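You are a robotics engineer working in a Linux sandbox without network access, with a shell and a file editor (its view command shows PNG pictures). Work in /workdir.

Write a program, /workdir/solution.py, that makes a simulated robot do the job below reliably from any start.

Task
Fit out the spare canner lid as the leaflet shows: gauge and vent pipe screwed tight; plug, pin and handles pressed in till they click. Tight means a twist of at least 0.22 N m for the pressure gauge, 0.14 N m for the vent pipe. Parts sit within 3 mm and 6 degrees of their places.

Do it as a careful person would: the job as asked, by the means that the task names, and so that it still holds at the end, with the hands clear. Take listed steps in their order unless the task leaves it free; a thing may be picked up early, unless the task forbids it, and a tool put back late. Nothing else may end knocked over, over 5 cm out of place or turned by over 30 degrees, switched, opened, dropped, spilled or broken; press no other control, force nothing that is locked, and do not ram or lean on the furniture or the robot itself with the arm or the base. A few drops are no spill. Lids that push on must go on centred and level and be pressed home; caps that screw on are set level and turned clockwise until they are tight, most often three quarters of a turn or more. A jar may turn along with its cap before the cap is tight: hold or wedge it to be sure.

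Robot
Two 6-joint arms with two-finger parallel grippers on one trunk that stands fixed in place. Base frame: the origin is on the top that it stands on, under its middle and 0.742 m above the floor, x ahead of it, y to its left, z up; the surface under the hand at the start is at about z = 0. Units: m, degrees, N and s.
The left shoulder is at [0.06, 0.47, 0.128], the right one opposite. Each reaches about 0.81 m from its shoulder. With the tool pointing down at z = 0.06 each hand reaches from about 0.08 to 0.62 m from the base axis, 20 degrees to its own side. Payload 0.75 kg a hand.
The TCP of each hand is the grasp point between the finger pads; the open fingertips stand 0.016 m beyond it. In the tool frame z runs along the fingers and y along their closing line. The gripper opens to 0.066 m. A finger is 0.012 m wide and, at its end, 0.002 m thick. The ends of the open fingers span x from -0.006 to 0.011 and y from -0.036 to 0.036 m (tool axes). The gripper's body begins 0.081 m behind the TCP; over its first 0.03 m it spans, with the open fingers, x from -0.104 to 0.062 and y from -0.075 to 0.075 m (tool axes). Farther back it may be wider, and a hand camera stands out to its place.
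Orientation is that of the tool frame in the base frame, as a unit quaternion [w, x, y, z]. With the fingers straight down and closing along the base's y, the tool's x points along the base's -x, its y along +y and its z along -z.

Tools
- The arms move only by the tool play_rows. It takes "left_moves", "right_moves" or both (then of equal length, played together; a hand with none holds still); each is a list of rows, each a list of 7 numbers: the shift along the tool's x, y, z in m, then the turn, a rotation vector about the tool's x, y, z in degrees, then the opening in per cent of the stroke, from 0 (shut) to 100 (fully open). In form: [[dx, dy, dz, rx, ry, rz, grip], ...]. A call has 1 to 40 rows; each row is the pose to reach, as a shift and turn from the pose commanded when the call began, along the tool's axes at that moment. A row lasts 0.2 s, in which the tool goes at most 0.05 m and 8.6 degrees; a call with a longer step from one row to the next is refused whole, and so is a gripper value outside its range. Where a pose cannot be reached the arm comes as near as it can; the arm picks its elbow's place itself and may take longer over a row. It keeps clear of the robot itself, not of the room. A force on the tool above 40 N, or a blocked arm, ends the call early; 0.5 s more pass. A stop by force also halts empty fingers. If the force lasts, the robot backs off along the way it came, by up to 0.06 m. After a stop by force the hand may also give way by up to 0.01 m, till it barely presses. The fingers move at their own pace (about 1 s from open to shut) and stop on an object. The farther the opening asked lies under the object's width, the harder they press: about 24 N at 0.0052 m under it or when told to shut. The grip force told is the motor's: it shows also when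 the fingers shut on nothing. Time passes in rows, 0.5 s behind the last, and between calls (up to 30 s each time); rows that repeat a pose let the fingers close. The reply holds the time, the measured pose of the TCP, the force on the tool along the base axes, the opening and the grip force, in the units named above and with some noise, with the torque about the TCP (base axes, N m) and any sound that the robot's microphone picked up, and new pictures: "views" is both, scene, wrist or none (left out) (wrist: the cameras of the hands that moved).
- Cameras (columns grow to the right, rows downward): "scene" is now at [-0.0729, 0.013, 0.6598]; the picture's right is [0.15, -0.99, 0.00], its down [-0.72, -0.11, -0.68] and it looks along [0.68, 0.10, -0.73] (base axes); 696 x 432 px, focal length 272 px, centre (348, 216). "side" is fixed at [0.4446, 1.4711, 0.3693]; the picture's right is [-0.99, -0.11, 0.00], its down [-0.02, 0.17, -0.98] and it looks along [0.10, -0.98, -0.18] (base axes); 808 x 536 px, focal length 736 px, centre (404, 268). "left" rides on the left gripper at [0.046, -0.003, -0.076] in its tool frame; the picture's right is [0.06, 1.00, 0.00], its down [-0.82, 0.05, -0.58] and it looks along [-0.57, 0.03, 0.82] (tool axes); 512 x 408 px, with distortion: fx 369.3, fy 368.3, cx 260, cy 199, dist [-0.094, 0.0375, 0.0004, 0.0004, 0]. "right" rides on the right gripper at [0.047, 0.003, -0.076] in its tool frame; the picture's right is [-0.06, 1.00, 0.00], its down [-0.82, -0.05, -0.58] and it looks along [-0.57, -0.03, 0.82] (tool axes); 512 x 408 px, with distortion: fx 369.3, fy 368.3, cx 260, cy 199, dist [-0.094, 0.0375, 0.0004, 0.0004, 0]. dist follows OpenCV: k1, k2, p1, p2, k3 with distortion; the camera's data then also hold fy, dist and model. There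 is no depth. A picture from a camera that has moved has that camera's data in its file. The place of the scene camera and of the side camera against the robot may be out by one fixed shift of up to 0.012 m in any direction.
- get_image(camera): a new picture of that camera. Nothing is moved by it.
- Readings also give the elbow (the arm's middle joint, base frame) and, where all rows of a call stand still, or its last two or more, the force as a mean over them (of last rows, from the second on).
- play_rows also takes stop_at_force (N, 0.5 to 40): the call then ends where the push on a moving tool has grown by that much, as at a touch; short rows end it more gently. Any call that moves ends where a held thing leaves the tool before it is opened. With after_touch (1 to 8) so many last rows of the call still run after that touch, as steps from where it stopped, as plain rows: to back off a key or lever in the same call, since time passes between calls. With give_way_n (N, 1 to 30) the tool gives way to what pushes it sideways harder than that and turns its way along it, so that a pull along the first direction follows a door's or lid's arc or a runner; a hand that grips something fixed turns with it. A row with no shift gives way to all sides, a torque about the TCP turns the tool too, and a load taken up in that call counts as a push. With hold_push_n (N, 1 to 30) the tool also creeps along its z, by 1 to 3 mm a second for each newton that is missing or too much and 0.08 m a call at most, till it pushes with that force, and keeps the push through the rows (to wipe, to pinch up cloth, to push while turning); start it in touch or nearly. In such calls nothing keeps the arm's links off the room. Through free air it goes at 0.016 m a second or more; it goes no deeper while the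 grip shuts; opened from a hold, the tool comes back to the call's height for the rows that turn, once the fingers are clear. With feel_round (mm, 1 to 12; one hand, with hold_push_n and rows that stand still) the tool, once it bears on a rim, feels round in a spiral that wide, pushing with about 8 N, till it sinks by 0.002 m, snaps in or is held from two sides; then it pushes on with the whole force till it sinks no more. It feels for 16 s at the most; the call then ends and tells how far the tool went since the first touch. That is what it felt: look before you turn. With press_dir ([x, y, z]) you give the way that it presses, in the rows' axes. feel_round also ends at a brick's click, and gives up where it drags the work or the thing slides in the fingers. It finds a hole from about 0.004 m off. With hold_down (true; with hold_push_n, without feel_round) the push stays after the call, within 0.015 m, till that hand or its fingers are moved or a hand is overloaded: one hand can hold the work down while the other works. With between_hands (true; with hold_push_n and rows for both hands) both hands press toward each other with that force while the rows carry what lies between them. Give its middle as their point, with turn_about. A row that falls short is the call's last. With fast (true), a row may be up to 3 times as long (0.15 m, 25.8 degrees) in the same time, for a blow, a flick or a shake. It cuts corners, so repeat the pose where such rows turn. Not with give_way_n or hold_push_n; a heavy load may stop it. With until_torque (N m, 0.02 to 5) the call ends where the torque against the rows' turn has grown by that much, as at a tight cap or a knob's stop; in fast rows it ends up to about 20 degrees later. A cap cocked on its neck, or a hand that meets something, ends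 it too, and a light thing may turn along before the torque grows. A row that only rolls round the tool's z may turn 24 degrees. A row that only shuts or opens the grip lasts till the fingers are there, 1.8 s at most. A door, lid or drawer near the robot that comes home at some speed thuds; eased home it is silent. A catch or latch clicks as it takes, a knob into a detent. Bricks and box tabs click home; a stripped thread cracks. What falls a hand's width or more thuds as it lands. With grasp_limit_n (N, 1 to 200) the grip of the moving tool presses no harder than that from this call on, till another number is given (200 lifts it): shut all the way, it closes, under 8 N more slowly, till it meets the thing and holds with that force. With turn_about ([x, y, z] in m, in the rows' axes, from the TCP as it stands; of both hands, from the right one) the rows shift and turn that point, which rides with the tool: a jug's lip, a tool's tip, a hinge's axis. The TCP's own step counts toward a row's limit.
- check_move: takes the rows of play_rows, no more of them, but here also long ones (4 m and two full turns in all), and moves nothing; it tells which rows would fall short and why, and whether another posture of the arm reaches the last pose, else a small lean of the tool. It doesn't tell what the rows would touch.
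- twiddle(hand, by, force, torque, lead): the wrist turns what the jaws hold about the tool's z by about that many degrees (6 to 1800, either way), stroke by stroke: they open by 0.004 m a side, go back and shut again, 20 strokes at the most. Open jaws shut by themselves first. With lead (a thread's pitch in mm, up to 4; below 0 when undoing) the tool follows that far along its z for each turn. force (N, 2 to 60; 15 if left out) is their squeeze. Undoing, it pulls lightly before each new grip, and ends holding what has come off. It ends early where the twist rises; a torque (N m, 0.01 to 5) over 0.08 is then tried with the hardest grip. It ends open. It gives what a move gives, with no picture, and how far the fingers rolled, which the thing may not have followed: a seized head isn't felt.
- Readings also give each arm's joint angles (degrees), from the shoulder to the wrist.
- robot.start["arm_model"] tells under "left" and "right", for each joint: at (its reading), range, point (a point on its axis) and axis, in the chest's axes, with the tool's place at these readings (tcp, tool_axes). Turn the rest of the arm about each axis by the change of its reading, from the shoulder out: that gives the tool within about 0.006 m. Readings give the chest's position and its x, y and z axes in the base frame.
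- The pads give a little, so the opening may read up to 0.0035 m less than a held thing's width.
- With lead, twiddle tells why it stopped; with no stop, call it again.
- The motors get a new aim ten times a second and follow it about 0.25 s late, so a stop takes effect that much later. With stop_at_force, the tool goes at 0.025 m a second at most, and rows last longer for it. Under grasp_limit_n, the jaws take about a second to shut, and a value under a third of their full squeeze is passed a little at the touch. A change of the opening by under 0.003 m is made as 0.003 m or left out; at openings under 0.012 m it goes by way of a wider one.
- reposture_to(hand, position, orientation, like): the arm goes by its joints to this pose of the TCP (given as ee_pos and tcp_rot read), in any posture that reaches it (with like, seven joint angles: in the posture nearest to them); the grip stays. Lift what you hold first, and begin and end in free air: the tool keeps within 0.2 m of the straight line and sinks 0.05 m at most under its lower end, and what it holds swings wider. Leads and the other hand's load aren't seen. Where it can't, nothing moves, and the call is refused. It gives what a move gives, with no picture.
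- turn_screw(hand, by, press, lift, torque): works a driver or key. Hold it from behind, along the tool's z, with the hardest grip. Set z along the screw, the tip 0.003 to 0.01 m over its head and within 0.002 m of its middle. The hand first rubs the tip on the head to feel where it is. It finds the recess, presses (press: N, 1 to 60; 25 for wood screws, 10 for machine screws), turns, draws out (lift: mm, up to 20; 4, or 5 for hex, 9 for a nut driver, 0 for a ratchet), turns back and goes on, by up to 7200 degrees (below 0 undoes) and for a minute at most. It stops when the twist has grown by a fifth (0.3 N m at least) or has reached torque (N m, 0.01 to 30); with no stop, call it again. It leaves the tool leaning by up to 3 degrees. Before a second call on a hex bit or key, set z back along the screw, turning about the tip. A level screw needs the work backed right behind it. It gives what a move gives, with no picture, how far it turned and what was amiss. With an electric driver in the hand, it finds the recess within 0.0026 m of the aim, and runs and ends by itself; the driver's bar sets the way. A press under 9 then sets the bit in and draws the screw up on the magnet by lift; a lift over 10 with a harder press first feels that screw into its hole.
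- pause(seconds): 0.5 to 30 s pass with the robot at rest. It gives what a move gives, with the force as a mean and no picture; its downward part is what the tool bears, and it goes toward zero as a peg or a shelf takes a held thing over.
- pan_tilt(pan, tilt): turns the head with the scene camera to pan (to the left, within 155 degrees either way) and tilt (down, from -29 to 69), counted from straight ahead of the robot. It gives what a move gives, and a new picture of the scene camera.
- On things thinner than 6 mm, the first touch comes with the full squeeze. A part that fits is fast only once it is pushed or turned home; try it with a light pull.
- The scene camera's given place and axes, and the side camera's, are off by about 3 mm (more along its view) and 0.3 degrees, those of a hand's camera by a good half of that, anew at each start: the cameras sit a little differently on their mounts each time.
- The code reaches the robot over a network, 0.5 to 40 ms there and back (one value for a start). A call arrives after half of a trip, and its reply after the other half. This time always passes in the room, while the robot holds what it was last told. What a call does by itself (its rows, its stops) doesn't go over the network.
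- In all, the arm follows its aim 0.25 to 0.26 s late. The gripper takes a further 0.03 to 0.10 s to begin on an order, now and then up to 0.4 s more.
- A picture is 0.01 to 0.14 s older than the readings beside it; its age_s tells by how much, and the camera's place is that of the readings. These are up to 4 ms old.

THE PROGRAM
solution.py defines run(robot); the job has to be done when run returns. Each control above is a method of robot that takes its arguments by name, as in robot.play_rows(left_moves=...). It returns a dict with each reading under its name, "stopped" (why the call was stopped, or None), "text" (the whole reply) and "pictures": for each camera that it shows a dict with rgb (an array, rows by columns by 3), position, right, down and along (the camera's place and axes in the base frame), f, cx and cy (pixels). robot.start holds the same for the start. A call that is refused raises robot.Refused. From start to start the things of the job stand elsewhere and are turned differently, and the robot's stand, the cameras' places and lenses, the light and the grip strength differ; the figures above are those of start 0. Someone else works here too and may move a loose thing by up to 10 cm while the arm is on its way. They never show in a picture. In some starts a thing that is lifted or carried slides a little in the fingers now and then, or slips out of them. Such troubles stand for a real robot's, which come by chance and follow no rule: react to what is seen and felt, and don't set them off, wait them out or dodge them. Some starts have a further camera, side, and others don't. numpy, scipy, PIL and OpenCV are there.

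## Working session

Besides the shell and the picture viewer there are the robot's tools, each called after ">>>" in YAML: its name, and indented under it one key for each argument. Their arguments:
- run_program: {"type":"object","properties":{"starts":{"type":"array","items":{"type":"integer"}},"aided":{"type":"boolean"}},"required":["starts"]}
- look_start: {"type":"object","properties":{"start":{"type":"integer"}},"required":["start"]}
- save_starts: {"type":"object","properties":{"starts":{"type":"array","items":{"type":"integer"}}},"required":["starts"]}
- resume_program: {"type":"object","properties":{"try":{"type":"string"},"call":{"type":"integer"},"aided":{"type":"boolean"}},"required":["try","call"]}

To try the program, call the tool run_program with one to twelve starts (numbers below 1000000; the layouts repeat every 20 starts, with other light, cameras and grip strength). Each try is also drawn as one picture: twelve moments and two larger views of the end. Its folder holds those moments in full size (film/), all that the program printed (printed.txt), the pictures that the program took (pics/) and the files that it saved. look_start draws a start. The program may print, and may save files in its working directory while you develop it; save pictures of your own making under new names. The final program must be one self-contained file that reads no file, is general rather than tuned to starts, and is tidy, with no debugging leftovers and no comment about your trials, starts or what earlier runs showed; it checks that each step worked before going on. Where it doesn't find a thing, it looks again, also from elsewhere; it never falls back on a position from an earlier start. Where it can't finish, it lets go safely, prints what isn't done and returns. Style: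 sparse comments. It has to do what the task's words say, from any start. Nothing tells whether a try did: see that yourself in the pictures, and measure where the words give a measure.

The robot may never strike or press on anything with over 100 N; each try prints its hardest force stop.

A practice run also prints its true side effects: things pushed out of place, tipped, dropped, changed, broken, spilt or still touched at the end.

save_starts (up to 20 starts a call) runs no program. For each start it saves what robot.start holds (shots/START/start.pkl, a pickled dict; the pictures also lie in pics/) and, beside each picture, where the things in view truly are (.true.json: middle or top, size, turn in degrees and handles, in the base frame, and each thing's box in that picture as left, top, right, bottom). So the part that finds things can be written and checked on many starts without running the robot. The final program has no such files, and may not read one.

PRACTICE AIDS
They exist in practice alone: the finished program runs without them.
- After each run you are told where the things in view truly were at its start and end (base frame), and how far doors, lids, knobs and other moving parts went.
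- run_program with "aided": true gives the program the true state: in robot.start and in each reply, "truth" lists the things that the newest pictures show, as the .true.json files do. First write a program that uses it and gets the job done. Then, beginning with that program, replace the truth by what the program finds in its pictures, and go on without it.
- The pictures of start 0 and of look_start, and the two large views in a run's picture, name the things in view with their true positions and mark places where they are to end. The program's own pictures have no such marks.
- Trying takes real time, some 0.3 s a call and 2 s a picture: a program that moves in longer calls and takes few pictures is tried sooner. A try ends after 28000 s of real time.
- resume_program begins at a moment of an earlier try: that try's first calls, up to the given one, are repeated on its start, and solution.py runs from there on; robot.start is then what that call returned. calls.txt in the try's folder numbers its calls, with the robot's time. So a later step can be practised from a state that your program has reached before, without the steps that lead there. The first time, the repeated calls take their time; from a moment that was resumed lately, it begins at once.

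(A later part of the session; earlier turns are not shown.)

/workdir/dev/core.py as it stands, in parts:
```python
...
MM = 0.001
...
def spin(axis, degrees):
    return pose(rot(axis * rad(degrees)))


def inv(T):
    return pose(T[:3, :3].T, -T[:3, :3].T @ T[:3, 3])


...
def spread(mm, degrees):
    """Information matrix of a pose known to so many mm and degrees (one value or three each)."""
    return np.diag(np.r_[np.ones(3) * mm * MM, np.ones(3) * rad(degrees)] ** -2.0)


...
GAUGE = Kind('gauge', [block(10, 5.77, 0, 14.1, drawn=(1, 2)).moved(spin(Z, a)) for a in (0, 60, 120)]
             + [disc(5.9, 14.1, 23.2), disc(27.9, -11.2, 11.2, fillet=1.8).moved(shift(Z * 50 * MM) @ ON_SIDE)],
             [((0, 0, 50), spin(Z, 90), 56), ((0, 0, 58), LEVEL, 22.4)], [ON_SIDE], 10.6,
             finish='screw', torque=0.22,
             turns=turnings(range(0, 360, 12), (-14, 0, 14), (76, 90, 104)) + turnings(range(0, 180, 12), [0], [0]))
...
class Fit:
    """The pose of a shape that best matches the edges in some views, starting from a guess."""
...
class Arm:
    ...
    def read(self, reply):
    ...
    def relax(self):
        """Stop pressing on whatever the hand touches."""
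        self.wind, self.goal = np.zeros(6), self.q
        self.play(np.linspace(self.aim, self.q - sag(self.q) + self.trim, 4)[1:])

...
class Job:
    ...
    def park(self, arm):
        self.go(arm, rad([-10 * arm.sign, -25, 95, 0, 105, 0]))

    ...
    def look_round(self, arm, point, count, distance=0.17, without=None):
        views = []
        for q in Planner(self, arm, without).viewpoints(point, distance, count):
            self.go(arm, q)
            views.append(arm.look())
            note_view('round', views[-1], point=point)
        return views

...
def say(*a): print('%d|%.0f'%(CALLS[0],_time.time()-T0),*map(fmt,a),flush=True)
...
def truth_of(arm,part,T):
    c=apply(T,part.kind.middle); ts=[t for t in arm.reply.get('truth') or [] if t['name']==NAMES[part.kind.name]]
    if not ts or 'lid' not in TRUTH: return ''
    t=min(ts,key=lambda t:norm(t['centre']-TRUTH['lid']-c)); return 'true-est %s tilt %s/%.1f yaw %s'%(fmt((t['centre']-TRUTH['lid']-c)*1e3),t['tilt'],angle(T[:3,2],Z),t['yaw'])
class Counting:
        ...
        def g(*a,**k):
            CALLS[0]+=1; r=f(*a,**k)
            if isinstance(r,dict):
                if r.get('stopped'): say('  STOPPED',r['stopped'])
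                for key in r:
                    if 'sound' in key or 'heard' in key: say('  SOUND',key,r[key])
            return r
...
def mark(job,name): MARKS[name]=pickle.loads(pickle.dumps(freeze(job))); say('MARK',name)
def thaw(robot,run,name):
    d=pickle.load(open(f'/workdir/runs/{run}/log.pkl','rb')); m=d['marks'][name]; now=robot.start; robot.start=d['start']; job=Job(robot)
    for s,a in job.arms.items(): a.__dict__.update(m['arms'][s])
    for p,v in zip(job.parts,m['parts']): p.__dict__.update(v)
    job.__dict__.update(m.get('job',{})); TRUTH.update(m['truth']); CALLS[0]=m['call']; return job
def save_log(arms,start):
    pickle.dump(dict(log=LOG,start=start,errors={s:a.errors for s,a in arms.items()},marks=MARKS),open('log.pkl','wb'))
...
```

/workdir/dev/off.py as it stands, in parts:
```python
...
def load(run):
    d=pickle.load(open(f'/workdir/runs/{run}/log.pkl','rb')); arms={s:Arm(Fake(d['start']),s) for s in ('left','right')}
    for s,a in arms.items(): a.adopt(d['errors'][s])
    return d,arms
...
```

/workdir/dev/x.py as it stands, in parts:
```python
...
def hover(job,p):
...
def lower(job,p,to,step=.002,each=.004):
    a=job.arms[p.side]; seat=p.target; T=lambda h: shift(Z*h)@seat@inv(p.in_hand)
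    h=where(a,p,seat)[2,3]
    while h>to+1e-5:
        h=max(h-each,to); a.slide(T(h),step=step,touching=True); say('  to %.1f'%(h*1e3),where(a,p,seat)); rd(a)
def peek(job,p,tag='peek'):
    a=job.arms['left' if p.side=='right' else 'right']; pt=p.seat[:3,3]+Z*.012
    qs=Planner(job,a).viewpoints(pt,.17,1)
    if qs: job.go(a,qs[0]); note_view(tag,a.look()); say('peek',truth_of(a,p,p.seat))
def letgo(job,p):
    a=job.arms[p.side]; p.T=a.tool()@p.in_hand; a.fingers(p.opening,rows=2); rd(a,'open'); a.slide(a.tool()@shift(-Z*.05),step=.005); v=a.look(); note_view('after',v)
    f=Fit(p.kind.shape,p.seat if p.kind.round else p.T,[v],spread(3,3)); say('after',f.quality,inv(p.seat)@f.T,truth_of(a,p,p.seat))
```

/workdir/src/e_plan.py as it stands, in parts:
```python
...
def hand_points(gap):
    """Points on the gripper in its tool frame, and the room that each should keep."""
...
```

```bash
cd /workdir && cat src/e_plan.py src/f_job.py
```

```text
# ---------------------------------------------------------------- planning

def hand_points(gap):
    """Points on the gripper in its tool frame, and the room that each should keep."""
    points = []
    for back in (0, 3, 6, 10, 15, 21, 28, 36, 45, 55, 65):
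        for x in np.linspace(-1.1 - 0.366 * min(back, 60), 8.9 + 0.184 * back, 3 + back // 12):
            for y in (0.1 * max(back - 16, 0), 2 + 0.45 * min(back, 55)):
                points += [(x, sign * (y + gap / 2 / MM), 16 - back) for sign in (1, -1)]
    for x, y in itertools.product(np.linspace(-104, 62, 10), np.linspace(-1, 1, 7)):
        y *= np.interp(x, (-104, -30, 30, 62), (35, 75, 75, 35))
        points += [(x, y, -81), (x, y, -115)]
    points += itertools.product((30, 50, 68), (-22, 0, 22), (-66, -90))
    points = np.array(points) * MM
    return points, np.interp(points[:, 2], (-0.07, 0.016), (5 * MM, 0))


def limb_points(arm, q):
    chain = [arm.base @ T for T in frames(q + arm.offset)]
    return np.vstack([np.linspace(chain[2][:3, 3], chain[4][:3, 3], 7), apply(chain[5], [(0, 0, -0.15)])])


def arm_solids(arm):
    chain = [arm.base @ T for T in frames(arm.q + arm.offset)]
    return [disc(100, -128, 10).moved(arm.base), disc(60, 0, 310, x=15).moved(chain[1]),
            disc(50, -30, 340).moved(chain[2]), block(83, 75, -200, -65, x=-21).moved(chain[5]),
            block(25, 60, -65, 16).moved(chain[5])]


class Grasp:
    """A way to hold a part: the tool's pose in the part's frame, and what that costs."""

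    def __init__(self, kind, index, azimuth, slant, depth):
        frame, self.width = kind.grips[index]
        self.key = index, slant, depth, 0 if kind.round else azimuth
        self.upright = slant == 0 and frame[2, 2] > 0.9 and frame[0, 3] == 0
        self.pad = np.array([0 if self.upright and kind.finish == 'screw' else 3, 0, 16 - depth]) * MM
        self.T = frame @ spin(Z, azimuth) @ spin(Y, 180 - slant) @ shift(-self.pad)
        self.opening = min(self.width + 14 * MM, STROKE)
        self.cost = 2.5 / depth + 20 * abs(frame[0, 3]) - 0.5 * self.upright


class Planner:
    """Chooses grasps, viewpoints and routes that the arm reaches and that touch nothing."""

    def __init__(self, job, arm, without=None):
        self.arm, self.scene = arm, job.scene(arm, without)
        self.hands, self.known = {}, {}

    def hand(self, gap):
        if gap not in self.hands:
            self.hands[gap] = hand_points(gap)
        return self.hands[gap]

    def room(self, tools, gap, extra=()):
        points, margins = self.hand(gap)
        return clearance(np.array([apply(T, points) for T in tools]), margins, self.scene + list(extra))

    def strain(self, tools):
        """How awkward these tool poses are for the arm; None if it cannot take them one after another."""
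        qs = [self.arm.joints(T) for T in tools]
        if any(q is None for q in qs) or np.abs(np.diff(qs, axis=0)).max(initial=0) > 0.8:
            return None
        q = deg(qs[0])
        return ((angle(tools[0][:3, 2], -Z) / 50) ** 2 + (q[5] / 300) ** 2 + (q[3] / 150) ** 2
                + max(0, 55 - q[2]) ** 2 / 600 + max(0, 35 - q[4]) ** 2 / 400)

    def pick_poses(self, T, grasp):
        at = T @ grasp.T
        return [at, shift(Z * 0.035) @ at, at @ shift(-Z * 0.02), at @ shift(-Z * 0.045)]

    def pick_cost(self, kind, T, grasp):
        at, _, *back = self.pick_poses(T, grasp)
        own = placed(kind.shape, T)
        room = min(self.room([at], grasp.width + 2 * MM), self.room([at], grasp.opening))
        if room < 0.8 * MM or self.room([at, *back], grasp.opening, own) < 0.8 * MM:
            return None
        if self.room([at], grasp.width + 2 * MM, own) < -1.2 * MM:
            return None
        if clearance(limb_points(self.arm, self.arm.joints(at)), 0.05, self.scene) < 0:
            return None
        return 0.8 * np.exp(-room / (2.5 * MM))

    def place_poses(self, kind, T, grasp):
        at = shift(Z * kind.drop) @ T @ grasp.T
        return [at, shift(Z * (kind.entry + 0.02)) @ at, at @ shift(-Z * 0.04)]

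    def best_place(self, kind, seats, grasp):
        """The cheapest of these places for a part in this grasp, as (cost, place)."""
        options = [(self.strain(self.place_poses(kind, T, grasp)), k) for k, T in enumerate(seats)]
        best = np.inf, None
        for strain, k in sorted(option for option in options if option[0] is not None):
            if strain >= best[0]:
                break
            at, above, back = self.place_poses(kind, seats[k], grasp)
            room = min(self.room([at, between(at, above, 0.5), above], grasp.width),
                       self.room([at, back], grasp.opening))
            if room > 0.5 * MM:
                best = min(best, (strain + 0.8 * np.exp(-room / (2.5 * MM)), seats[k]), key=lambda option: option[0])
        return best

    def picks(self, kind, T):
        """Reachable grasps of a part that lies at T, with their strain."""
            slants = [0, 180] + [s * a for s in (1, -1) for a in (12, 25, 33, 40, 47, 54, 62, 75, 90, 105, 120, 130, 140, 150, 165)]
            self.known[kind] = [Grasp(kind, *choice) for choice in itertools.product(
                range(len(kind.grips)), range(0, 360, 15 if kind.round else 180), slants, (2.5, 4, 6, 9, 13))]
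        grasps = self.known[kind]
        tools = T @ np.array([grasp.T for grasp in grasps])
        tips = apply_all(tools, np.array([[-1, 0, 16], [9, 0, 16], [-104, 0, -81], [68, 0, -66]]) * MM)
        fair = (tools[:, 2, 2] < -0.4) & (np.abs(tools[:, 2, 1]) < 0.5) & (tips[..., 2].min(1) > 0)
        found = []
        for k in np.flatnonzero(fair):
            if self.arm.joints(tools[k]) is not None:
                strain = self.strain(self.pick_poses(T, grasps[k]))
                if strain is not None:
                    found.append((strain + grasps[k].cost + 2 * tools[k, 2, 1] ** 2, grasps[k]))
        return sorted(found, key=lambda pick: pick[0])

    def transfer(self, kind, T, seats, places, picks=None):
        """The best (cost, grasp, place) that takes a part from T to one of the seats in one go."""
        best = np.inf, None, None
        for cost, grasp in self.picks(kind, T) if picks is None else picks:
            if cost >= best[0]:
                break
            if grasp.key not in places:
                cost_there, seat = self.best_place(kind, seats, grasp)
                places[grasp.key] = cost_there, seat if seat is None else seat @ grasp.T
            if cost + places[grasp.key][0] < best[0]:
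                extra = self.pick_cost(kind, T, grasp)
                if extra is not None and cost + extra + places[grasp.key][0] < best[0]:
                    best = cost + extra + places[grasp.key][0], grasp, places[grasp.key][1] @ inv(grasp.T)
        return best

    def route(self, goal, load=np.zeros((0, 3))):
        """Joint positions that lead to the goal through free air."""
        arm = self.arm
        points, margins = self.hand(round(arm.gap, 3))
        points, margins = np.vstack([points[::2], load]), np.r_[margins[::2], np.zeros(len(load))]

        def room(qs, wanted):
            wanted = np.reshape(wanted, (-1, 1))
            return min(clearance(np.array([apply(arm.tool(q), points) for q in qs]), margins + wanted, self.scene),
                       clearance(np.array([limb_points(arm, q) for q in qs]), 0.045 + wanted, self.scene))

        ends = [min(room([q], 0) - 2 * MM, 0.018) for q in (arm.q, goal)]

        def free(stops):
            qs = np.vstack([np.linspace(a, b, 2 + int(np.abs(b - a).max() / rad(5))) for a, b in zip(stops, stops[1:])])
            tips = np.array([arm.tool(q)[:3, 3] for q in qs])
            wanted = np.minimum(ends[0] + 0.25 * norm(tips - tips[0], axis=1), ends[1] + 0.25 * norm(tips - tips[-1], axis=1))
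            return room(qs, np.minimum(wanted, 0.018)) > 0

        if free([arm.q, goal]):
            return [goal]
        for lift in (8, 16, 26, 38):
            up = rad([0, -lift, 0.35 * lift, 0, 0, 0])
            for stops in ([(arm.q + goal) / 2 + up], [arm.q + up], [goal + up], [arm.q + up, goal + up]):
                if all((q > LOW).all() for q in stops) and free([arm.q, *stops, goal]):
                    return stops + [goal]
        return None

    def viewpoints(self, point, distance, count, others=()):
        """Joint positions from which the camera sees a point from well separated directions."""
        options = []
        for yaw, pitch, far in itertools.product(range(0, 360, 20), (-25, -5, 15), (1, 1.25)):
            T = self.arm.aimed_at(point, yaw, pitch, distance * far)
            q, eye = self.arm.joints(T), (T @ self.arm.mount)[:3, 3]
            if q is not None and not covered(self.scene, [point + 0.015 * unit(eye - point)], eye)[0]:
                options.append((q, T, unit(eye - point), far))
        chosen, last, rays = [], self.arm.q, list(others)
        while options and len(chosen) < count:
            merit = [min([60] + [angle(ray, other) for other in rays]) - 40 * far
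                     - 5 * np.abs(q - last).max() + 10 * ray[2] for q, _, ray, far in options]
            q, T, ray, _ = options.pop(int(np.argmax(merit)))
            if self.room([T], STROKE) > 0.02 and T[2, 3] > point[2] + 0.045:
                chosen.append(q)
                rays.append(ray)
                last = q
        return chosen


# ---------------------------------------------------------------- the job

class Job:
    def __init__(self, robot):
        self.arms = {side: Arm(robot, side) for side in ('left', 'right')}
        self.parts = [Part(WASHER, 'right', 0, 0, 56.4), Part(GAUGE, 'right', 0, 0, 60.4),
                      Part(VENT, 'left', 0, 72, 55.3), Part(WEIGHT, 'left', 0, 72, 69.3),
                      Part(RING, 'left', 0, 72, 73.4), Part(RING, 'left', 0, 72, 80.4),
                      Part(PLUG, 'right', 0, -72, 54.4), Part(PIN, 'right', -72, 0, 54.3),
                      Part(HANDLE, 'left', 0, 160.4, 28.2), Part(HANDLE, 'right', 0, -160.4, 28.2)]
        self.leaflet = [block(80, 280, 0, 310, x=80).moved(shift((0.178, 0.22, 0)) @ spin(Y, 30)),
                        block(100, 280, 0, 10, x=280, y=220)]

    def scene(self, arm, without=None):
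        """Everything that this arm has to keep clear of."""
        other = self.arms['right' if arm.side == 'left' else 'left']
        solids = BOARD + LID + HOLDERS + self.leaflet + arm_solids(other) + arm_solids(arm)[:1]
        solids += [disc(55, 0, 700).moved(arm.base @ inv(arm.shoulder))]
        return solids + [solid for part in self.parts if part is not without for solid in part.solids()]

    def go(self, arm, q, held=None):
        load = np.zeros((0, 3)) if held is None else apply(held.in_hand, held.kind.hull[::3])
        stops = None if q is None else Planner(self, arm, held).route(q, load)
        if stops is None:
            raise Trouble('no free way')
        arm.swing(*stops)

    def park(self, arm):
        self.go(arm, rad([-10 * arm.sign, -25, 95, 0, 105, 0]))

    def calibrate(self, arm):
        g = arm.sign
        plan = [((0, 0.04 * g, 0.04), -60 * g, -5, 0.33), ((0, 0.06 * g, 0.04), -10 * g, -15, 0.25),
                ((0, 0.16 * g, 0.03), 10 * g, 10, 0.24), ((0, 0.06 * g, 0.04), -75 * g, 25, 0.24),
                ((0, 0.07 * g, 0.04), -120 * g, -15, 0.23), ((0, 0.14 * g, 0.03), -170 * g, 0, 0.25)]
        for point, yaw, pitch, distance in plan:
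            q = arm.joints(arm.aimed_at(np.array(point), yaw, pitch, distance))
            if q is None:
                continue
            arm.swing(q)
            view = arm.look()
            if not arm.sightings:
                arm.finger_info, arm.finger_pull = view.mount_from_fingers()
            fit = locate(LID, view, *((0.02, 3) if arm.sightings else (0.13, 12)))
            note_view('cal', view, quality=fit.quality)
            if fit.quality > 0.42:
                arm.calibrate(view, fit)

    def look_round(self, arm, point, count, distance=0.17, without=None):
        views = []
        for q in Planner(self, arm, without).viewpoints(point, distance, count):
            self.go(arm, q)
            views.append(arm.look())
            note_view('round', views[-1], point=point)
        return views

    def recognise(self, kind, views, centre, reach):
        guesses = search(kind, views, centre, reach)
        if kind is HANDLE:
            guesses += [T @ shift(2 * kind.middle) @ spin(X, 180) for T in guesses[:3]]
        reaches = (10, 8, 6, 4, 3, 2, 2) if kind.radius > 0.03 else (6, 4, 3, 2, 2)
        return max((Fit(kind.shape, T, views, spread(8, 15), reaches, slop=1) for T in guesses),
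                   key=lambda fit: fit.quality)

    def examine(self, part, centre):
        arm, kind = self.arms[part.side], part.kind
        part.views = self.look_round(arm, centre, 3, 0.15 + kind.radius, part)
        fit = self.recognise(kind, part.views, centre, [0.012] * 3)
        part.T = tidy(kind, fit.T)
        return fit

    def seats(self, part):
        return [part.seat @ spin(Z, a) for a in range(0, 360, 180 if part.kind is HANDLE else 15)]

    def pick(self, part, grasp):
        arm, kind = self.arms[part.side], part.kind
        arm.fingers(STROKE)
        self.go(arm, arm.joints(part.T @ grasp.T @ shift(-Z * 0.045)))
        view = arm.look()
        alone = Fit(kind.shape, part.T, [view], spread(1.5, 2))
        fit = Fit(kind.shape, part.T, part.views + [view] * 2, spread(3, 5), slop=1.5)
        note_view('pre', view, T=fit.T, kind=kind.name)
        say('pre', alone.quality, fit.quality, inv(part.T) @ alone.T, inv(part.T) @ fit.T)
        part.T = fit.T
        at = part.T @ grasp.T
        arm.fingers(grasp.opening)
        arm.slide(at @ shift(-Z * 0.012), step=0.008)
        arm.settle(at @ shift(-Z * 0.012), grasp.pad, within=(1.2, 1.2, 2), tilt=1.5, tries=4)
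        arm.slide(at, step=0.003)
        ok = arm.settle(at, grasp.pad, within=(0.7, 0.7, 0.7), tries=6)
        before = arm.tool()
        arm.fingers(0, rows=2)
        say('grip', ok, inv(at) @ before, inv(at) @ arm.tool(), arm.gap * 1e3, grasp.width * 1e3, arm.reply[arm.side + '_grip_force'])
        part.in_hand = inv(before) @ part.T
        part.in_hand[1, 3] -= apply(part.in_hand, apply(grasp.T, grasp.pad))[1]
        part.T = None
        arm.slide(shift(Z * 0.035) @ arm.tool(), step=0.005)
        self.check_hold(part)

    def check_hold(self, part):
        arm = self.arms[part.side]
        view = arm.look()
        guess = arm.tool() @ part.in_hand
        fit = Fit(part.kind.shape, guess, [view], spread(1, 2))
        note_view('held', view, T=fit.T, kind=part.kind.name)
        say('held', fit.quality, fit.count, inv(arm.tool()) @ fit.T @ inv(guess) @ arm.tool(), arm.gap * 1e3, truth_of(arm, part, fit.T))
        part.in_hand = inv(arm.tool()) @ fit.T
        return view


def tidy(kind, T):
    """The same pose of a round part, turned about its axis so that its y is level."""
    if kind in (WASHER, RING) and T[2, 2] < 0:
        T = T @ shift(2 * kind.middle) @ spin(X, 180)
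    return T @ spin(Z, deg(np.arctan2(T[2, 1], T[2, 0]))) if kind.round else T
```

```bash
cd /workdir && cat dev/mk.sh dev/logger.py dev/x.py dev/t2.py dev/t7.py dev/off.py dev/v1.py
```

```text
#!/bin/bash
cd /workdir; cat src/[a-y]_*.py dev/logger.py > dev/core.py; cat dev/core.py "$@" > solution.py; python3 -c "import ast;ast.parse(open('solution.py').read())"
import pickle,time as _time
LOG=[]; CALLS=[0]; TRUTH={}; T0=_time.time()
np.set_printoptions(suppress=True,linewidth=250,precision=3)
def note(tag,**kw): LOG.append(dict(tag=tag,call=CALLS[0],**kw))
def note_view(tag,v,**kw):
    a=v.arm; p=a.reply['pictures'][a.side]
    note(tag,side=a.side,q=v.q,gap=v.gap,pic=p,truth=a.reply.get('truth'),errors=a.errors.copy(),t=a.reply['time_s'],**kw)
def fmt(x):
    if isinstance(x,np.ndarray) and x.shape==(4,4): return '['+' '.join('%.1f'%v for v in untwist(x)*[1e3,1e3,1e3,57.3,57.3,57.3])+']'
    if isinstance(x,np.ndarray): return '('+' '.join('%.2f'%v for v in x.ravel())+')'
    if isinstance(x,float): return '%.2f'%x
    return str(x)
def say(*a): print('%d|%.0f'%(CALLS[0],_time.time()-T0),*map(fmt,a),flush=True)
NAMES={'washer':'gauge washer','gauge':'pressure gauge','vent pipe':'vent pipe','weight':'regulator weight','ring':'weight ring','plug':'safety plug','pin':'lock pin','handle':'lid handle'}
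def truth_of(arm,part,T):
    c=apply(T,part.kind.middle); ts=[t for t in arm.reply.get('truth') or [] if t['name']==NAMES[part.kind.name]]
    if not ts or 'lid' not in TRUTH: return ''
    t=min(ts,key=lambda t:norm(t['centre']-TRUTH['lid']-c)); return 'true-est %s tilt %s/%.1f yaw %s'%(fmt((t['centre']-TRUTH['lid']-c)*1e3),t['tilt'],angle(T[:3,2],Z),t['yaw'])
class Counting:
    def __init__(s,r): s.r=r; s.start=r.start; s.Refused=r.Refused
    def __getattr__(s,n):
        f=getattr(s.r,n)
        def g(*a,**k):
            CALLS[0]+=1; r=f(*a,**k)
            if isinstance(r,dict):
                if r.get('stopped'): say('  STOPPED',r['stopped'])
                for key in r:
                    if 'sound' in key or 'heard' in key: say('  SOUND',key,r[key])
            return r
        return g
def freeze(job):
    return dict(arms={s:{k:(v if k!='reply' else {a:b for a,b in v.items() if a!='pictures'}) for k,v in a.__dict__.items() if k!='robot'} for s,a in job.arms.items()},
      parts=[{k:v for k,v in p.__dict__.items() if k not in('kind','views','grasp')} for p in job.parts],truth=dict(TRUTH),call=CALLS[0],
      job={k:v for k,v in job.__dict__.items() if isinstance(v,np.ndarray)})
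MARKS={}
def mark(job,name): MARKS[name]=pickle.loads(pickle.dumps(freeze(job))); say('MARK',name)
def thaw(robot,run,name):
    d=pickle.load(open(f'/workdir/runs/{run}/log.pkl','rb')); m=d['marks'][name]; now=robot.start; robot.start=d['start']; job=Job(robot)
    for s,a in job.arms.items(): a.__dict__.update(m['arms'][s])
    for p,v in zip(job.parts,m['parts']): p.__dict__.update(v)
    job.__dict__.update(m.get('job',{})); TRUTH.update(m['truth']); CALLS[0]=m['call']; return job
def save_log(arms,start):
    pickle.dump(dict(log=LOG,start=start,errors={s:a.errors for s,a in arms.items()},marks=MARKS),open('log.pkl','wb'))
def seed_truth(job,robot):
    tr={}
    for t in robot.start['truth']: tr.setdefault(t['name'],[]).append(np.array(t['centre']))
    TRUTH['lid']=lid=tr['spare canner lid'][0]*[1,1,0]
    for p in job.parts:
        cs=tr.get(NAMES[p.kind.name],[])
        if p.kind is HANDLE: cs[:]=sorted(cs,key=lambda c:c[1]*(1 if p.side=='right' else -1))
        if cs: p.centre=cs.pop(0)-lid; p.T=shift(p.centre-p.kind.middle)
def rd(a,tag=''):
    r=a.reply; s=a.side
    say('   ',tag,'F',np.array(r[s+'_contact_force']),'M',np.array(r[s+'_wrist_torque']),'gap %.1f grip %.1f'%(a.gap*1e3,r[s+'_grip_force']),'aim-q',deg(a.aim-a.q+sag(a.q)))
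    note('rd',side=s,q=a.q.copy(),aim=a.aim.copy(),F=r[s+'_contact_force'],M=r[s+'_wrist_torque'])
def where(a,p,seat): return inv(seat)@a.tool()@p.in_hand
def hover(job,p):
    a=job.arms[p.side]; k=p.kind
    c,g,seat=Planner(job,a,p).transfer(k,p.T,job.seats(p),{}); say(k.name,'plan',c,g.key)
    if not hasattr(p,'views'): p.views=[]
    job.pick(p,g)
    job.go(a,a.joints(shift(Z*(k.entry+.02))@seat@inv(p.in_hand)),p)
    v=job.check_hold(p)
    f=Fit(LID,np.eye(4),[v],spread(1,.3),others=placed(k.shape,a.tool()@p.in_hand)); say('lid',f.quality,f.count,(apply(f.T,seat[:3,3])-seat[:3,3])*1e3)
    p.target=seat; p.opening=g.opening
    T=lambda h: shift(Z*h)@seat@inv(p.in_hand); tip=p.in_hand[:3,3]
    a.slide(T(k.entry+.004),step=.004); ok=a.settle(T(k.entry+.002),tip); say('settled',ok,where(a,p,seat)); rd(a)
def lower(job,p,to,step=.002,each=.004):
    a=job.arms[p.side]; seat=p.target; T=lambda h: shift(Z*h)@seat@inv(p.in_hand)
    h=where(a,p,seat)[2,3]
    while h>to+1e-5:
        h=max(h-each,to); a.slide(T(h),step=step,touching=True); say('  to %.1f'%(h*1e3),where(a,p,seat)); rd(a)
def peek(job,p,tag='peek'):
    a=job.arms['left' if p.side=='right' else 'right']; pt=p.seat[:3,3]+Z*.012
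    qs=Planner(job,a).viewpoints(pt,.17,1)
    if qs: job.go(a,qs[0]); note_view(tag,a.look()); say('peek',truth_of(a,p,p.seat))
def letgo(job,p):
    a=job.arms[p.side]; p.T=a.tool()@p.in_hand; a.fingers(p.opening,rows=2); rd(a,'open'); a.slide(a.tool()@shift(-Z*.05),step=.005); v=a.look(); note_view('after',v)
    f=Fit(p.kind.shape,p.seat if p.kind.round else p.T,[v],spread(3,3)); say('after',f.quality,inv(p.seat)@f.T,truth_of(a,p,p.seat))
def run(robot):
    robot=Counting(robot); job=Job(robot)
    try: run2(robot,job)
    finally: save_log(job.arms,robot.start)
def run2(robot,job):
    seed_truth(job,robot)
    for a in job.arms.values(): a.swing(rad([-10*a.sign,-25,95,0,105,0]))
    for a in job.arms.values(): job.calibrate(a); job.park(a); say(a.errors*([1e3]*3+[57.3]*9+[1e3]*3+[57.3]*3))
    for p in job.parts:
        f=job.examine(p,p.centre); say(p.kind.name,f.quality,truth_of(job.arms[p.side],p,p.T)); note('fit',kind=p.kind.name,T=p.T)
        c,g,seat=Planner(job,job.arms[p.side],p).transfer(p.kind,p.T,job.seats(p),{})
        say('  plan',c,g and g.key,g and angle((p.T@g.T)[:3,2],-Z))
        job.park(job.arms[p.side])
    mark(job,'examined')
def run(robot):
    robot=Counting(robot); job=thaw(robot,'017_start4','tight')
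    try: run2(robot,job)
    finally: save_log(job.arms,robot.start)
def run2(robot,job):
    a=job.arms['right']; L=job.arms['left']; p=job.parts[1]
    p.T=p.seat@spin(Z,-126+90+180); a.relax(); a.fingers(STROKE,rows=2); a.slide(shift(Z*.04)@a.tool()); 
    job.go(a,a.joints(shift((0,-.22,.14))@facing(90,0)))
    T=shift((0,.14,.19))@facing(-90,55); job.go(L,L.joints(T))
    for yaw,gap in ((90,66),(0,66),(180,66),(90,20),(-60,20)):
        a.fingers(gap*MM); job.go(a,a.joints(shift((0,-.22,.14))@facing(yaw,0))); note_view('hand',L.look(),tool=a.tool(),g=a.gap)
    job.park(a); job.park(L); mark(job,'parked')
import sys,pickle,glob,time; sys.path.insert(0,'/workdir/dev')
from core import *
np.set_printoptions(suppress=True,linewidth=220,precision=4)
class Fake:
    def __init__(s,start): s.start=start
def load(run):
    d=pickle.load(open(f'/workdir/runs/{run}/log.pkl','rb')); arms={s:Arm(Fake(d['start']),s) for s in ('left','right')}
    for s,a in arms.items(): a.adopt(d['errors'][s])
    return d,arms
def view(e,arms):
    a=arms[e['side']]; a.q=e['q']; a.gap=e['gap']; return View(a,e['pic'])
def show(x): return (np.array(x)*[1e3,1e3,1e3,57.3,57.3,57.3]).round(1)
def overlay(v,items,sc=2,crop=None,flip=True,sp=3):
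    im=cv2.resize(v.rgb[...,::-1],None,fx=sc,fy=sc,interpolation=cv2.INTER_CUBIC)
    for k,(shape,T) in enumerate(items):
        _,uv,_,_,seen=v.sample(shape,T,sp)
        for u in uv[seen]: cv2.circle(im,tuple(((u+.5)*sc*8-4).round().astype(int)),5,[(0,255,0),(255,0,255),(255,255,0),(0,0,255)][k%4],-1,cv2.LINE_AA,3)
    if crop is not None:
        (u,w),h=crop; h=int(h*sc); u=int(np.clip(u,0,511)*sc); w=int(np.clip(w,0,407)*sc); im=cv2.copyMakeBorder(im,h,h,h,h,0)[w:w+2*h,u:u+2*h]
    return im[::-1,::-1].copy() if flip else im
def sheet(ims,cols,out='/workdir/view/a.png'):
    h=max(i.shape[0] for i in ims); w=max(i.shape[1] for i in ims); rows=(len(ims)+cols-1)//cols
    M=np.zeros((rows*h,cols*w,3),np.uint8)
    for k,i in enumerate(ims): M[k//cols*h:k//cols*h+i.shape[0],k%cols*w:k%cols*w+i.shape[1]]=i
    cv2.imwrite(out,M)
def label(im,t): cv2.putText(im,t,(3,12),0,0.42,(0,255,0),1); return im
from off import *
d,arms=load(sys.argv[1]); tags=sys.argv[2].split(','); sc=float(sys.argv[3]); cols=int(sys.argv[4])
ims=[label(overlay(view(e,arms),[],sc),'%d %s %s %.1f'%(k,e['tag'],e['side'],e['gap']*1e3)) for k,e in enumerate(d['log']) if 'pic' in e and (e['tag'] in tags or str(k) in tags or tags==['all'])]
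sheet(ims,cols); print([(k,e['tag']) for k,e in enumerate(d['log'])])
```

```bash
cd /workdir && ls; ls runs shots | head -60; cat dev/t4.py dev/t5.py dev/t6.py dev/t3.py; cat runs/019_start4/printed.txt | tail -20; python3 -c "
import json
for t in json.load(open('shots/4/pics/000_scene.true.json')): print(t)
" 2>&1 | head -40
```

```text
dev
pics
runs
shots
solution.py
src
start0
view
runs:
002_start3
003_start0
004_start0
005_start0
005_start1
005_start5
006_start0
007_start1
008_start1
009_start0
009_start4
009_start8
010_start4
011_start4
012_start4
013_start4
014_start4
015_start4
016_start4
017_start4
018_start4
019_start4

shots:
0
1
10
11
12
13
14
15
16
17
18
19
2
3
4
5
6
7
8
9
def run(robot):
    robot=Counting(robot); job=thaw(robot,'011_start4','gauge down')
    try: run2(robot,job)
    finally: save_log(job.arms,robot.start)
def run2(robot,job):
    p=job.parts[1]; a=job.arms['right']; L=job.arms['left']
    a.relax(); rd(a,'relaxed'); say(where(a,p,p.target))
    letgo(job,p); v=L.look(); note_view('peek',v); f=Fit(GAUGE.shape,p.T,[v],spread(2,3)); say('stands',f.quality,inv(p.target)@f.T,truth_of(L,p,f.T))
    yaw=deg(np.arctan2(f.T[1,0],f.T[0,0])); p.T=shift(Z*.004)@p.seat@spin(Z,yaw)
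    gs=[Grasp(GAUGE,1,az,0,13) for az in (0,180)]; gs=[g for g in gs if a.joints(p.T@g.T) is not None]; say([deg(a.joints(p.T@g.T)) for g in gs])
    g=min(gs,key=lambda g:a.joints(p.T@g.T)[5]); at=p.T@g.T
    job.park(L); job.go(a,a.joints(shift(Z*.04)@at)); a.fingers(.04); a.slide(shift(Z*.005)@at,step=.006); a.settle(at); a.fingers(0,rows=2); rd(a,'gripped')
    mark(job,'gauge gripped'); t0=a.tool()
    for k in range(14):
        aims=[a.aim+rad([0,0,0,0,0,7*j]) for j in (1,2,3,3)]
        if aims[-1][5]>rad(172): break
        a.play(aims,until_torque=.3,**({'views':'scene'} if k%4==3 else {})); say(k,deg(a.q[5]),inv(t0)@a.tool(),truth_of(a,p,p.seat)); rd(a)
        if a.reply['stopped']: print(a.reply['text']); break
    mark(job,'turned')
def run(robot):
    robot=Counting(robot); job=thaw(robot,'016_start4','turned')
    try: run2(robot,job)
    finally: save_log(job.arms,robot.start)
def run2(robot,job):
    p=job.parts[1]; a=job.arms['right']; total=838
    for stroke in range(4):
        a.relax(); T=a.tool(); n=1 if stroke==0 and 0 else 1
        at=pose(facing(deg(np.arctan2(-T[1,0],-T[0,0])))[:3,:3],[0,0,T[2,3]])
        a.fingers(STROKE,rows=2); a.slide(shift(Z*.022)@at,step=.008); q=a.q.copy(); back=180 if stroke==0 or 1 else 360
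        at=at@spin(Z,-180); a.swing(a.joints(shift(Z*.022)@at)); a.fingers(.04); a.slide(at,step=.006); a.settle(at); a.fingers(0,rows=2); rd(a,'gripped'); t0=a.tool(); q0=a.q[5]
        for k in range(1):
            aims=[a.aim+rad([0,0,0,0,0,7*j]) for j in range(1,25)]
            if aims[-1][5]>rad(172): break
            t=a.reply['time_s']; a.play(aims,until_torque=.25); say(a.reply['time_s']-t); say(k,total+deg(a.q[5]-q0),inv(t0)@a.tool(),truth_of(a,p,p.seat)); rd(a)
            if a.reply['stopped']: print(a.reply['text']); mark(job,'tight'); return
        total+=deg(a.q[5]-q0)
    mark(job,'turned')
def run(robot):
    robot=Counting(robot); now=robot.start; job=thaw(robot,'017_start4','tight'); CALLS[0]=300
    a=job.arms['right']; a.read(now); a.lose_aim(); p=job.parts[1]; q0=a.q[5]
    a.play([a.aim+rad([0,0,0,0,0,7*j]) for j in range(1,9)])
    for k in range(40):
        a.play([a.aim+rad([0,0,0,0,0,1.5])]*2,views='wrist' if k%3==0 else 'none'); r=a.reply
        tr={t['name']:(t['yaw'],t['centre']) for t in r.get('truth',[]) if t['name'] in('pressure gauge','spare canner lid')}
        say(deg(a.q[5]-q0),'lead',deg(a.aim[5]-a.q[5]),'Mz',r['right_wrist_torque'][2],'gap',a.gap*1e3,tr if k%3==0 else '',[l for l in r['text'].split('\n') if not l.startswith(('left','right','chest','time'))])
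        if r['right_wrist_torque'][2]>1.6: break
def run(robot):
    robot=Counting(robot); job=thaw(robot,'010_start4','examined')
    try: run2(robot,job)
    finally: save_log(job.arms,robot.start)
def run2(robot,job):
    p=job.parts[0]; hover(job,p); lower(job,p,.0025); letgo(job,p); mark(job,'washer')
    p=job.parts[1]; hover(job,p); mark(job,'gauge hover'); peek(job,p); lower(job,p,0,each=.003); peek(job,p); print(job.arms['right'].reply['text'])
    mark(job,'gauge down')
324|61 MARK parked
time_s
things
```

View /workdir/start0/pics/000_scene.png

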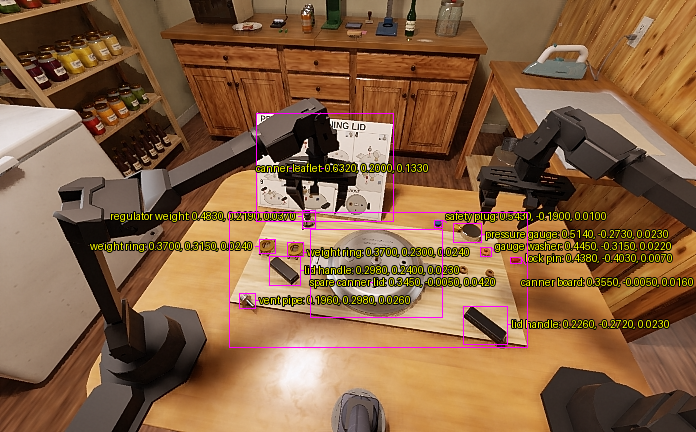

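```bash
cd /workdir && python3 -c "
import json
for s in (4,):
  for t in json.load(open(f'shots/{s}/pics/000_scene.true.json'))['things']: print({k:v for k,v in t.items() if k!='box'})
"; cat runs/010_start4/printed.txt | tail -42; cat runs/011_start4/printed.txt | head -70
```

```text
{'name': 'gauge washer', 'centre': [0.395, -0.315, 0.022], 'size': [0.027, 0.027, 0.004], 'yaw': -90.0, 'tilt': 0, 'foot_top_z': [0.02, 0.024]}
{'name': 'regulator weight', 'centre': [0.432, 0.265, 0.037], 'size': [0.042, 0.042, 0.05], 'yaw': -94.0, 'tilt': 0, 'foot_top_z': [0.012, 0.062]}
{'name': 'weight ring', 'centre': [0.32, 0.23, 0.024], 'size': [0.045, 0.045, 0.007], 'yaw': -90.0, 'tilt': 0, 'foot_top_z': [0.02, 0.027]}
{'name': 'weight ring', 'centre': [0.32, 0.315, 0.024], 'size': [0.045, 0.045, 0.007], 'yaw': -90.0, 'tilt': 0, 'foot_top_z': [0.02, 0.027]}
{'name': 'pressure gauge', 'centre': [0.484, -0.172, 0.019], 'size': [0.056, 0.023, 0.078], 'yaw': -128.0, 'tilt': 79, 'foot_top_z': [-0.004, 0.041]}
{'name': 'vent pipe', 'centre': [0.107, 0.123, 0.01], 'size': [0.027, 0.027, 0.04], 'yaw': -37.0, 'tilt': 110, 'foot_top_z': [-0.01, 0.03]}
{'name': 'safety plug', 'centre': [0.442, -0.314, 0.022], 'size': [0.022, 0.022, 0.019], 'yaw': -146.0, 'tilt': 0, 'foot_top_z': [0.012, 0.031]}
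{'name': 'lock pin', 'centre': [0.321, -0.286, 0.02], 'size': [0.015, 0.015, 0.025], 'yaw': 61.0, 'tilt': 90, 'foot_top_z': [0.012, 0.027]}
{'name': 'lid handle', 'centre': [0.18, 0.281, 0.023], 'size': [0.03, 0.09, 0.022], 'yaw': 71.0, 'tilt': 0, 'foot_top_z': [0.012, 0.034]}
{'name': 'lid handle', 'centre': [0.185, -0.336, 0.023], 'size': [0.03, 0.09, 0.022], 'yaw': -40.0, 'tilt': 0, 'foot_top_z': [0.012, 0.034]}
{'name': 'spare canner lid', 'centre': [0.295, -0.005, 0.042], 'size': [0.352, 0.27, 0.059], 'yaw': -90.0, 'tilt': 0, 'foot_top_z': [0.012, 0.071]}
{'name': 'canner board', 'centre': [0.305, -0.005, 0.016], 'size': [0.72, 0.32, 0.032], 'yaw': -90.0, 'tilt': 0, 'foot_top_z': [0.0, 0.032]}
{'name': 'canner leaflet', 'centre': [0.575, 0.215, 0.133], 'size': [0.42, 0.193, 0.265], 'yaw': -90.0, 'tilt': 0, 'foot_top_z': [0.0, 0.265]}
15|44 (5.38 5.22 2.09 -0.02 0.04 0.49 0.00 0.12 -0.17 -0.82 0.79 -1.06 -0.71 0.29 0.29 -0.06 -0.11 0.02)
28|83 (6.74 2.94 -0.13 0.02 0.01 -1.16 -0.00 -0.05 -0.34 3.20 1.13 0.81 -0.79 -0.06 0.83 -0.05 -0.23 0.19)
34|98 washer 0.89 true-est (-0.20 0.42 -1.36) tilt 0/0.3 yaw -90.0
34|100   plan 0.89 (0, 0, 4, 0) 0.28
41|125 gauge 0.77 true-est (-0.62 1.16 -0.06) tilt 79/79.4 yaw -128.0
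41|126   plan 2.15 (0, -40, 6, 0) 40.06
49|150 vent pipe 0.59 true-est (-0.07 0.72 -0.43) tilt 110/110.9 yaw -37.0
49|151   plan 4.41 (0, 75, 6, 0) 35.87
56|173 weight 0.71 true-est (0.81 -1.19 -1.47) tilt 0/0.1 yaw -94.0
56|174   plan -0.19 (0, 0, 9, 0) 0.11
63|193 ring 0.70 true-est (0.58 -0.56 -0.96) tilt 0/0.3 yaw -90.0
63|193   plan -0.03 (0, 0, 9, 0) 0.31
70|211 ring 0.73 true-est (0.98 -0.55 -1.99) tilt 0/0.3 yaw -90.0
70|211   plan -0.10 (0, 0, 9, 0) 0.33
78|238 plug 0.95 true-est (-0.11 0.47 -0.58) tilt 0/0.9 yaw -146.0
78|239   plan 0.40 (0, 0, 4, 0) 0.88
85|256 pin 0.90 true-est (-0.18 0.77 -0.03) tilt 90/90.3 yaw 61.0
85|259   plan 3.72 (0, -47, 2.5, 0) 43.30
92|280 handle 0.66 true-est (0.42 -0.60 -0.17) tilt 0/7.6 yaw 71.0
92|280   plan 0.47 (0, 0, 4, 180) 7.64
99|300 handle 0.84 true-est (1.14 -0.07 0.67) tilt 0/0.5 yaw -40.0
99|300   plan 0.21 (0, 0, 6, 0) 0.51
101|308 MARK examined
101|218 washer plan 0.89 (0, 0, 4, 0)
104|223 pre 0.82 0.83 [-0.2 0.3 0.0 -0.5 0.7 -0.0] [-0.2 0.2 0.1 -1.0 1.3 -0.0]
111|230 grip True [0.3 -0.2 -0.4 -0.0 0.3 0.0] [0.8 -1.1 -0.3 0.3 0.4 0.4] 24.00 27.00 32.30
113|234 held 0.89 162 [-0.5 -0.3 -0.4 -1.1 -0.3 -0.0] 24.00 true-est (0.36 0.74 -1.23) tilt 0/0.4 yaw -89.0
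115|241 held 0.88 162 [-0.0 -0.1 0.2 -0.5 -0.3 0.0] 24.00 true-est (-0.18 0.12 -0.97) tilt 1/0.6 yaw -39.0
115|241 lid 0.66 317 (0.41 -0.35 0.41)
122|250 settled True [0.3 -0.2 16.3 0.1 -0.2 -0.1]
122|250      F (1.20 2.20 0.50) M (-0.07 -0.02 0.01) gap 24.0 grip 31.8 aim-q (0.07 0.06 0.37 0.15 -0.17 -0.22)
123|251   to 12.3 [-0.3 -0.5 10.8 -0.3 -0.1 0.1]
123|251      F (1.30 3.40 1.70) M (-0.05 0.08 0.00) gap 24.0 grip 32.5 aim-q (0.29 0.62 0.18 -0.08 0.32 0.13)
124|253   to 8.3 [-0.7 0.6 8.2 0.2 0.2 -0.4]
124|253      F (-0.90 -6.00 -0.20) M (0.09 -0.07 0.12) gap 24.0 grip 32.4 aim-q (0.29 0.64 -0.10 0.29 0.28 0.02)
125|255   to 4.3 [0.4 -0.5 4.9 0.2 0.1 0.3]
125|255      F (0.30 -1.00 1.70) M (-0.07 0.02 -0.06) gap 24.0 grip 32.2 aim-q (0.29 0.38 0.75 0.30 -0.38 -0.28)
126|258   to 2.5 [0.6 -0.1 2.3 -0.2 -0.1 -0.3]
126|258      F (3.30 7.20 4.80) M (-0.09 0.15 0.03) gap 24.0 grip 32.4 aim-q (0.23 -0.32 0.63 0.20 -0.14 -0.04)
127|259     open F (0.90 1.60 -0.30) M (0.02 -0.07 0.08) gap 40.9 grip 0.1 aim-q (0.23 -0.30 0.61 0.04 -0.20 -0.01)
129|262 after 0.73 [-0.3 0.5 0.1 1.1 0.3 -0.0] true-est (0.00 1.00 -0.40) tilt 0/0.0 yaw -38.0
129|262 MARK washer
129|263 gauge plan 2.15 (0, -40, 6, 0)
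132|269 pre 0.80 0.81 [0.5 -0.3 -0.5 -0.1 -0.3 0.1] [0.4 -0.2 -0.5 -0.0 -0.3 0.1]
143|277 grip True [-0.4 -0.2 0.3 -0.6 -0.2 -0.3] [-0.1 0.1 0.7 -0.6 -0.0 -0.3] 54.30 56.00 31.80
145|281 held 0.74 184 [-0.4 0.1 -1.0 0.5 0.3 0.4] 54.30 true-est (-0.56 0.66 -0.30) tilt 79/78.9 yaw -128.0
147|288 held 0.79 184 [-0.0 -0.1 0.1 -0.3 0.0 -0.2] 54.30 true-est (-0.26 0.34 -0.67) tilt 1/0.4 yaw -120.0
147|288 lid 0.68 307 (0.65 -0.14 0.68)
149|290 settled True [-0.1 0.2 12.0 -0.1 -0.2 0.1]
149|290      F (1.40 0.70 0.40) M (-0.02 -0.07 -0.03) gap 54.3 grip 31.4 aim-q (0.16 0.51 0.15 0.33 0.41 -0.21)
149|290 MARK gauge hover
151|296 peek true-est (-1.00 0.00 10.66) tilt 0/0.0 yaw -120.0
152|297   to 9.0 [0.3 -0.4 9.9 0.0 -0.2 0.1]
152|297      F (2.70 3.90 0.30) M (-0.03 0.07 -0.06) gap 54.3 grip 31.6 aim-q (0.24 -0.16 0.71 0.26 -0.23 -0.52)
153|298   to 6.0 [-0.1 0.4 4.3 0.2 -0.1 -0.1]
153|298      F (4.70 4.70 0.80) M (-0.37 0.19 0.03) gap 54.3 grip 31.7 aim-q (-0.11 -0.34 0.67 0.63 -0.04 -0.64)
154|300   to 3.0 [-0.3 0.1 4.4 -0.1 0.0 -0.2]
154|300      F (4.50 5.90 0.50) M (-0.59 0.23 0.01) gap 54.3 grip 31.9 aim-q (-0.19 -0.20 0.80 0.47 -0.15 -0.81)
155|303   to 0.0 [-0.4 -0.1 4.3 -0.5 0.2 -0.3]
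155|303      F (4.60 3.20 9.50) M (-0.43 0.30 0.04) gap 54.3 grip 31.5 aim-q (0.25 0.55 0.98 -0.35 -0.43 -1.03)
156|305   to 0.0 [-0.6 -0.2 4.1 -0.5 0.3 0.1]
156|305      F (3.60 2.30 10.40) M (-0.27 0.35 0.01) gap 54.3 grip 31.8 aim-q (0.60 0.69 1.33 -0.82 -0.85 -0.96)
158|310 peek true-est (0.00 0.00 3.66) tilt 0/0.0 yaw -120.0
time_s: 446.6
left_ee_pos: [0.2516, 0.0608, 0.163]
left_tcp_rot: [0.123, 0.509, 0.85, -0.06]
left_contact_force: [-1.2, 3.3, -1.1]
left_wrist_torque: [0.1, 0.07, -0.09]
left_finger_gap: 0.066
left_grip_force: 0.0
left_joint angles: [66.0, 8.7, 0.0, 92.8, -2.8, 62.9, 5.1]
left_elbow: [0.1019, 0.3752, 0.4162]
right_ee_pos: [0.2986, -0.0067, 0.1099]
right_tcp_rot: [-0.302, 0.228, 0.921, 0.089]
right_contact_force: [3.6, 2.3, 10.4]
right_wrist_torque: [-0.27, 0.35, 0.01]
right_finger_gap: 0.0543
right_grip_force: 31.8
right_joint angles: [49.7, 38.5, 0.0, 62.3, 36.2, 87.2, 73.0]
right_elbow: [0.2111, -0.292, 0.326]
right joints allow a turn about the tool's z of: [100.0, -240.0]
chest position: [0.0, 0.0, 0.128]
chest axes: [[1.0, 0.0, 0.0001], [0.0, 1.0, 0.0], [-0.0001, 0.0, 1.0]]
158|310 MARK gauge down
```

```bash
cd /workdir && python3 - <<'E'
import re
s=open('src/e_plan.py').read()
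a=s.index('def hand_points'); b=s.index('def limb_points')
s=s[:a]+'''def hand_points(gap):
    """Points on the gripper in its tool frame, and the room that each should keep."""
    points = []
    for back in (0, 3, 6, 10, 15, 21, 28, 36, 45, 53, 61, 70):
        low, high = np.interp(back, (0, 68), (-1.1, -26)), np.interp(back, (0, 44, 61), (8.9, 17, 26))
        for x in np.linspace(low, high, 3 + back // 20):
            for y in (0.1 * max(back - 16, 0), 2 + 0.45 * min(back, 55)):
                points += [(x, sign * (y + gap / 2 / MM), 16 - back) for sign in (1, -1)]
    points += itertools.product((-20, 0, 20), np.linspace(-75, 75, 11), (-62,))
    points += itertools.product((-22, 22), np.linspace(-75, 75, 7), (-85, -111))
    points += itertools.product(np.linspace(-105, -40, 4), (-25, 0, 25), (-85, -135))
    points += itertools.product((32, 47, 62), (-22, 0, 22), (-72, -111))
    points = np.array(points) * MM
    return points, np.interp(points[:, 2], (-0.07, 0.016), (4 * MM, 0))


'''+s[b:]
open('src/e_plan.py','w').write(s)
E
cat > dev/t8.py <<'E'
def run(robot):
    robot=Counting(robot); job=thaw(robot,'019_start4','parked')
    try: run2(robot,job)
    finally: save_log(job.arms,robot.start)
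def run2(robot,job):
    L=job.arms['left']; g=job.parts[1]
    vs=job.look_round(L,g.seat[:3,3]+Z*.04,1,.2,g)
    f=max((Fit(GAUGE.shape,g.seat@spin(Z,y),vs,spread(1,(1,1,10))) for y in range(0,180,15)),key=lambda f:f.quality)
    say('gauge',f.quality,inv(g.seat)@f.T,truth_of(L,g,f.T)); g.T=f.T
    p=job.parts[2]; hover(job,p); mark(job,'vent hover'); peek(job,p); lower(job,p,0,each=.003); peek(job,p)
    mark(job,'vent down'); L.relax(); letgo(job,p); peek(job,p); job.park(job.arms['right']); mark(job,'vent stands')
E
dev/mk.sh dev/x.py dev/t8.py
```

```text
(no output)
```

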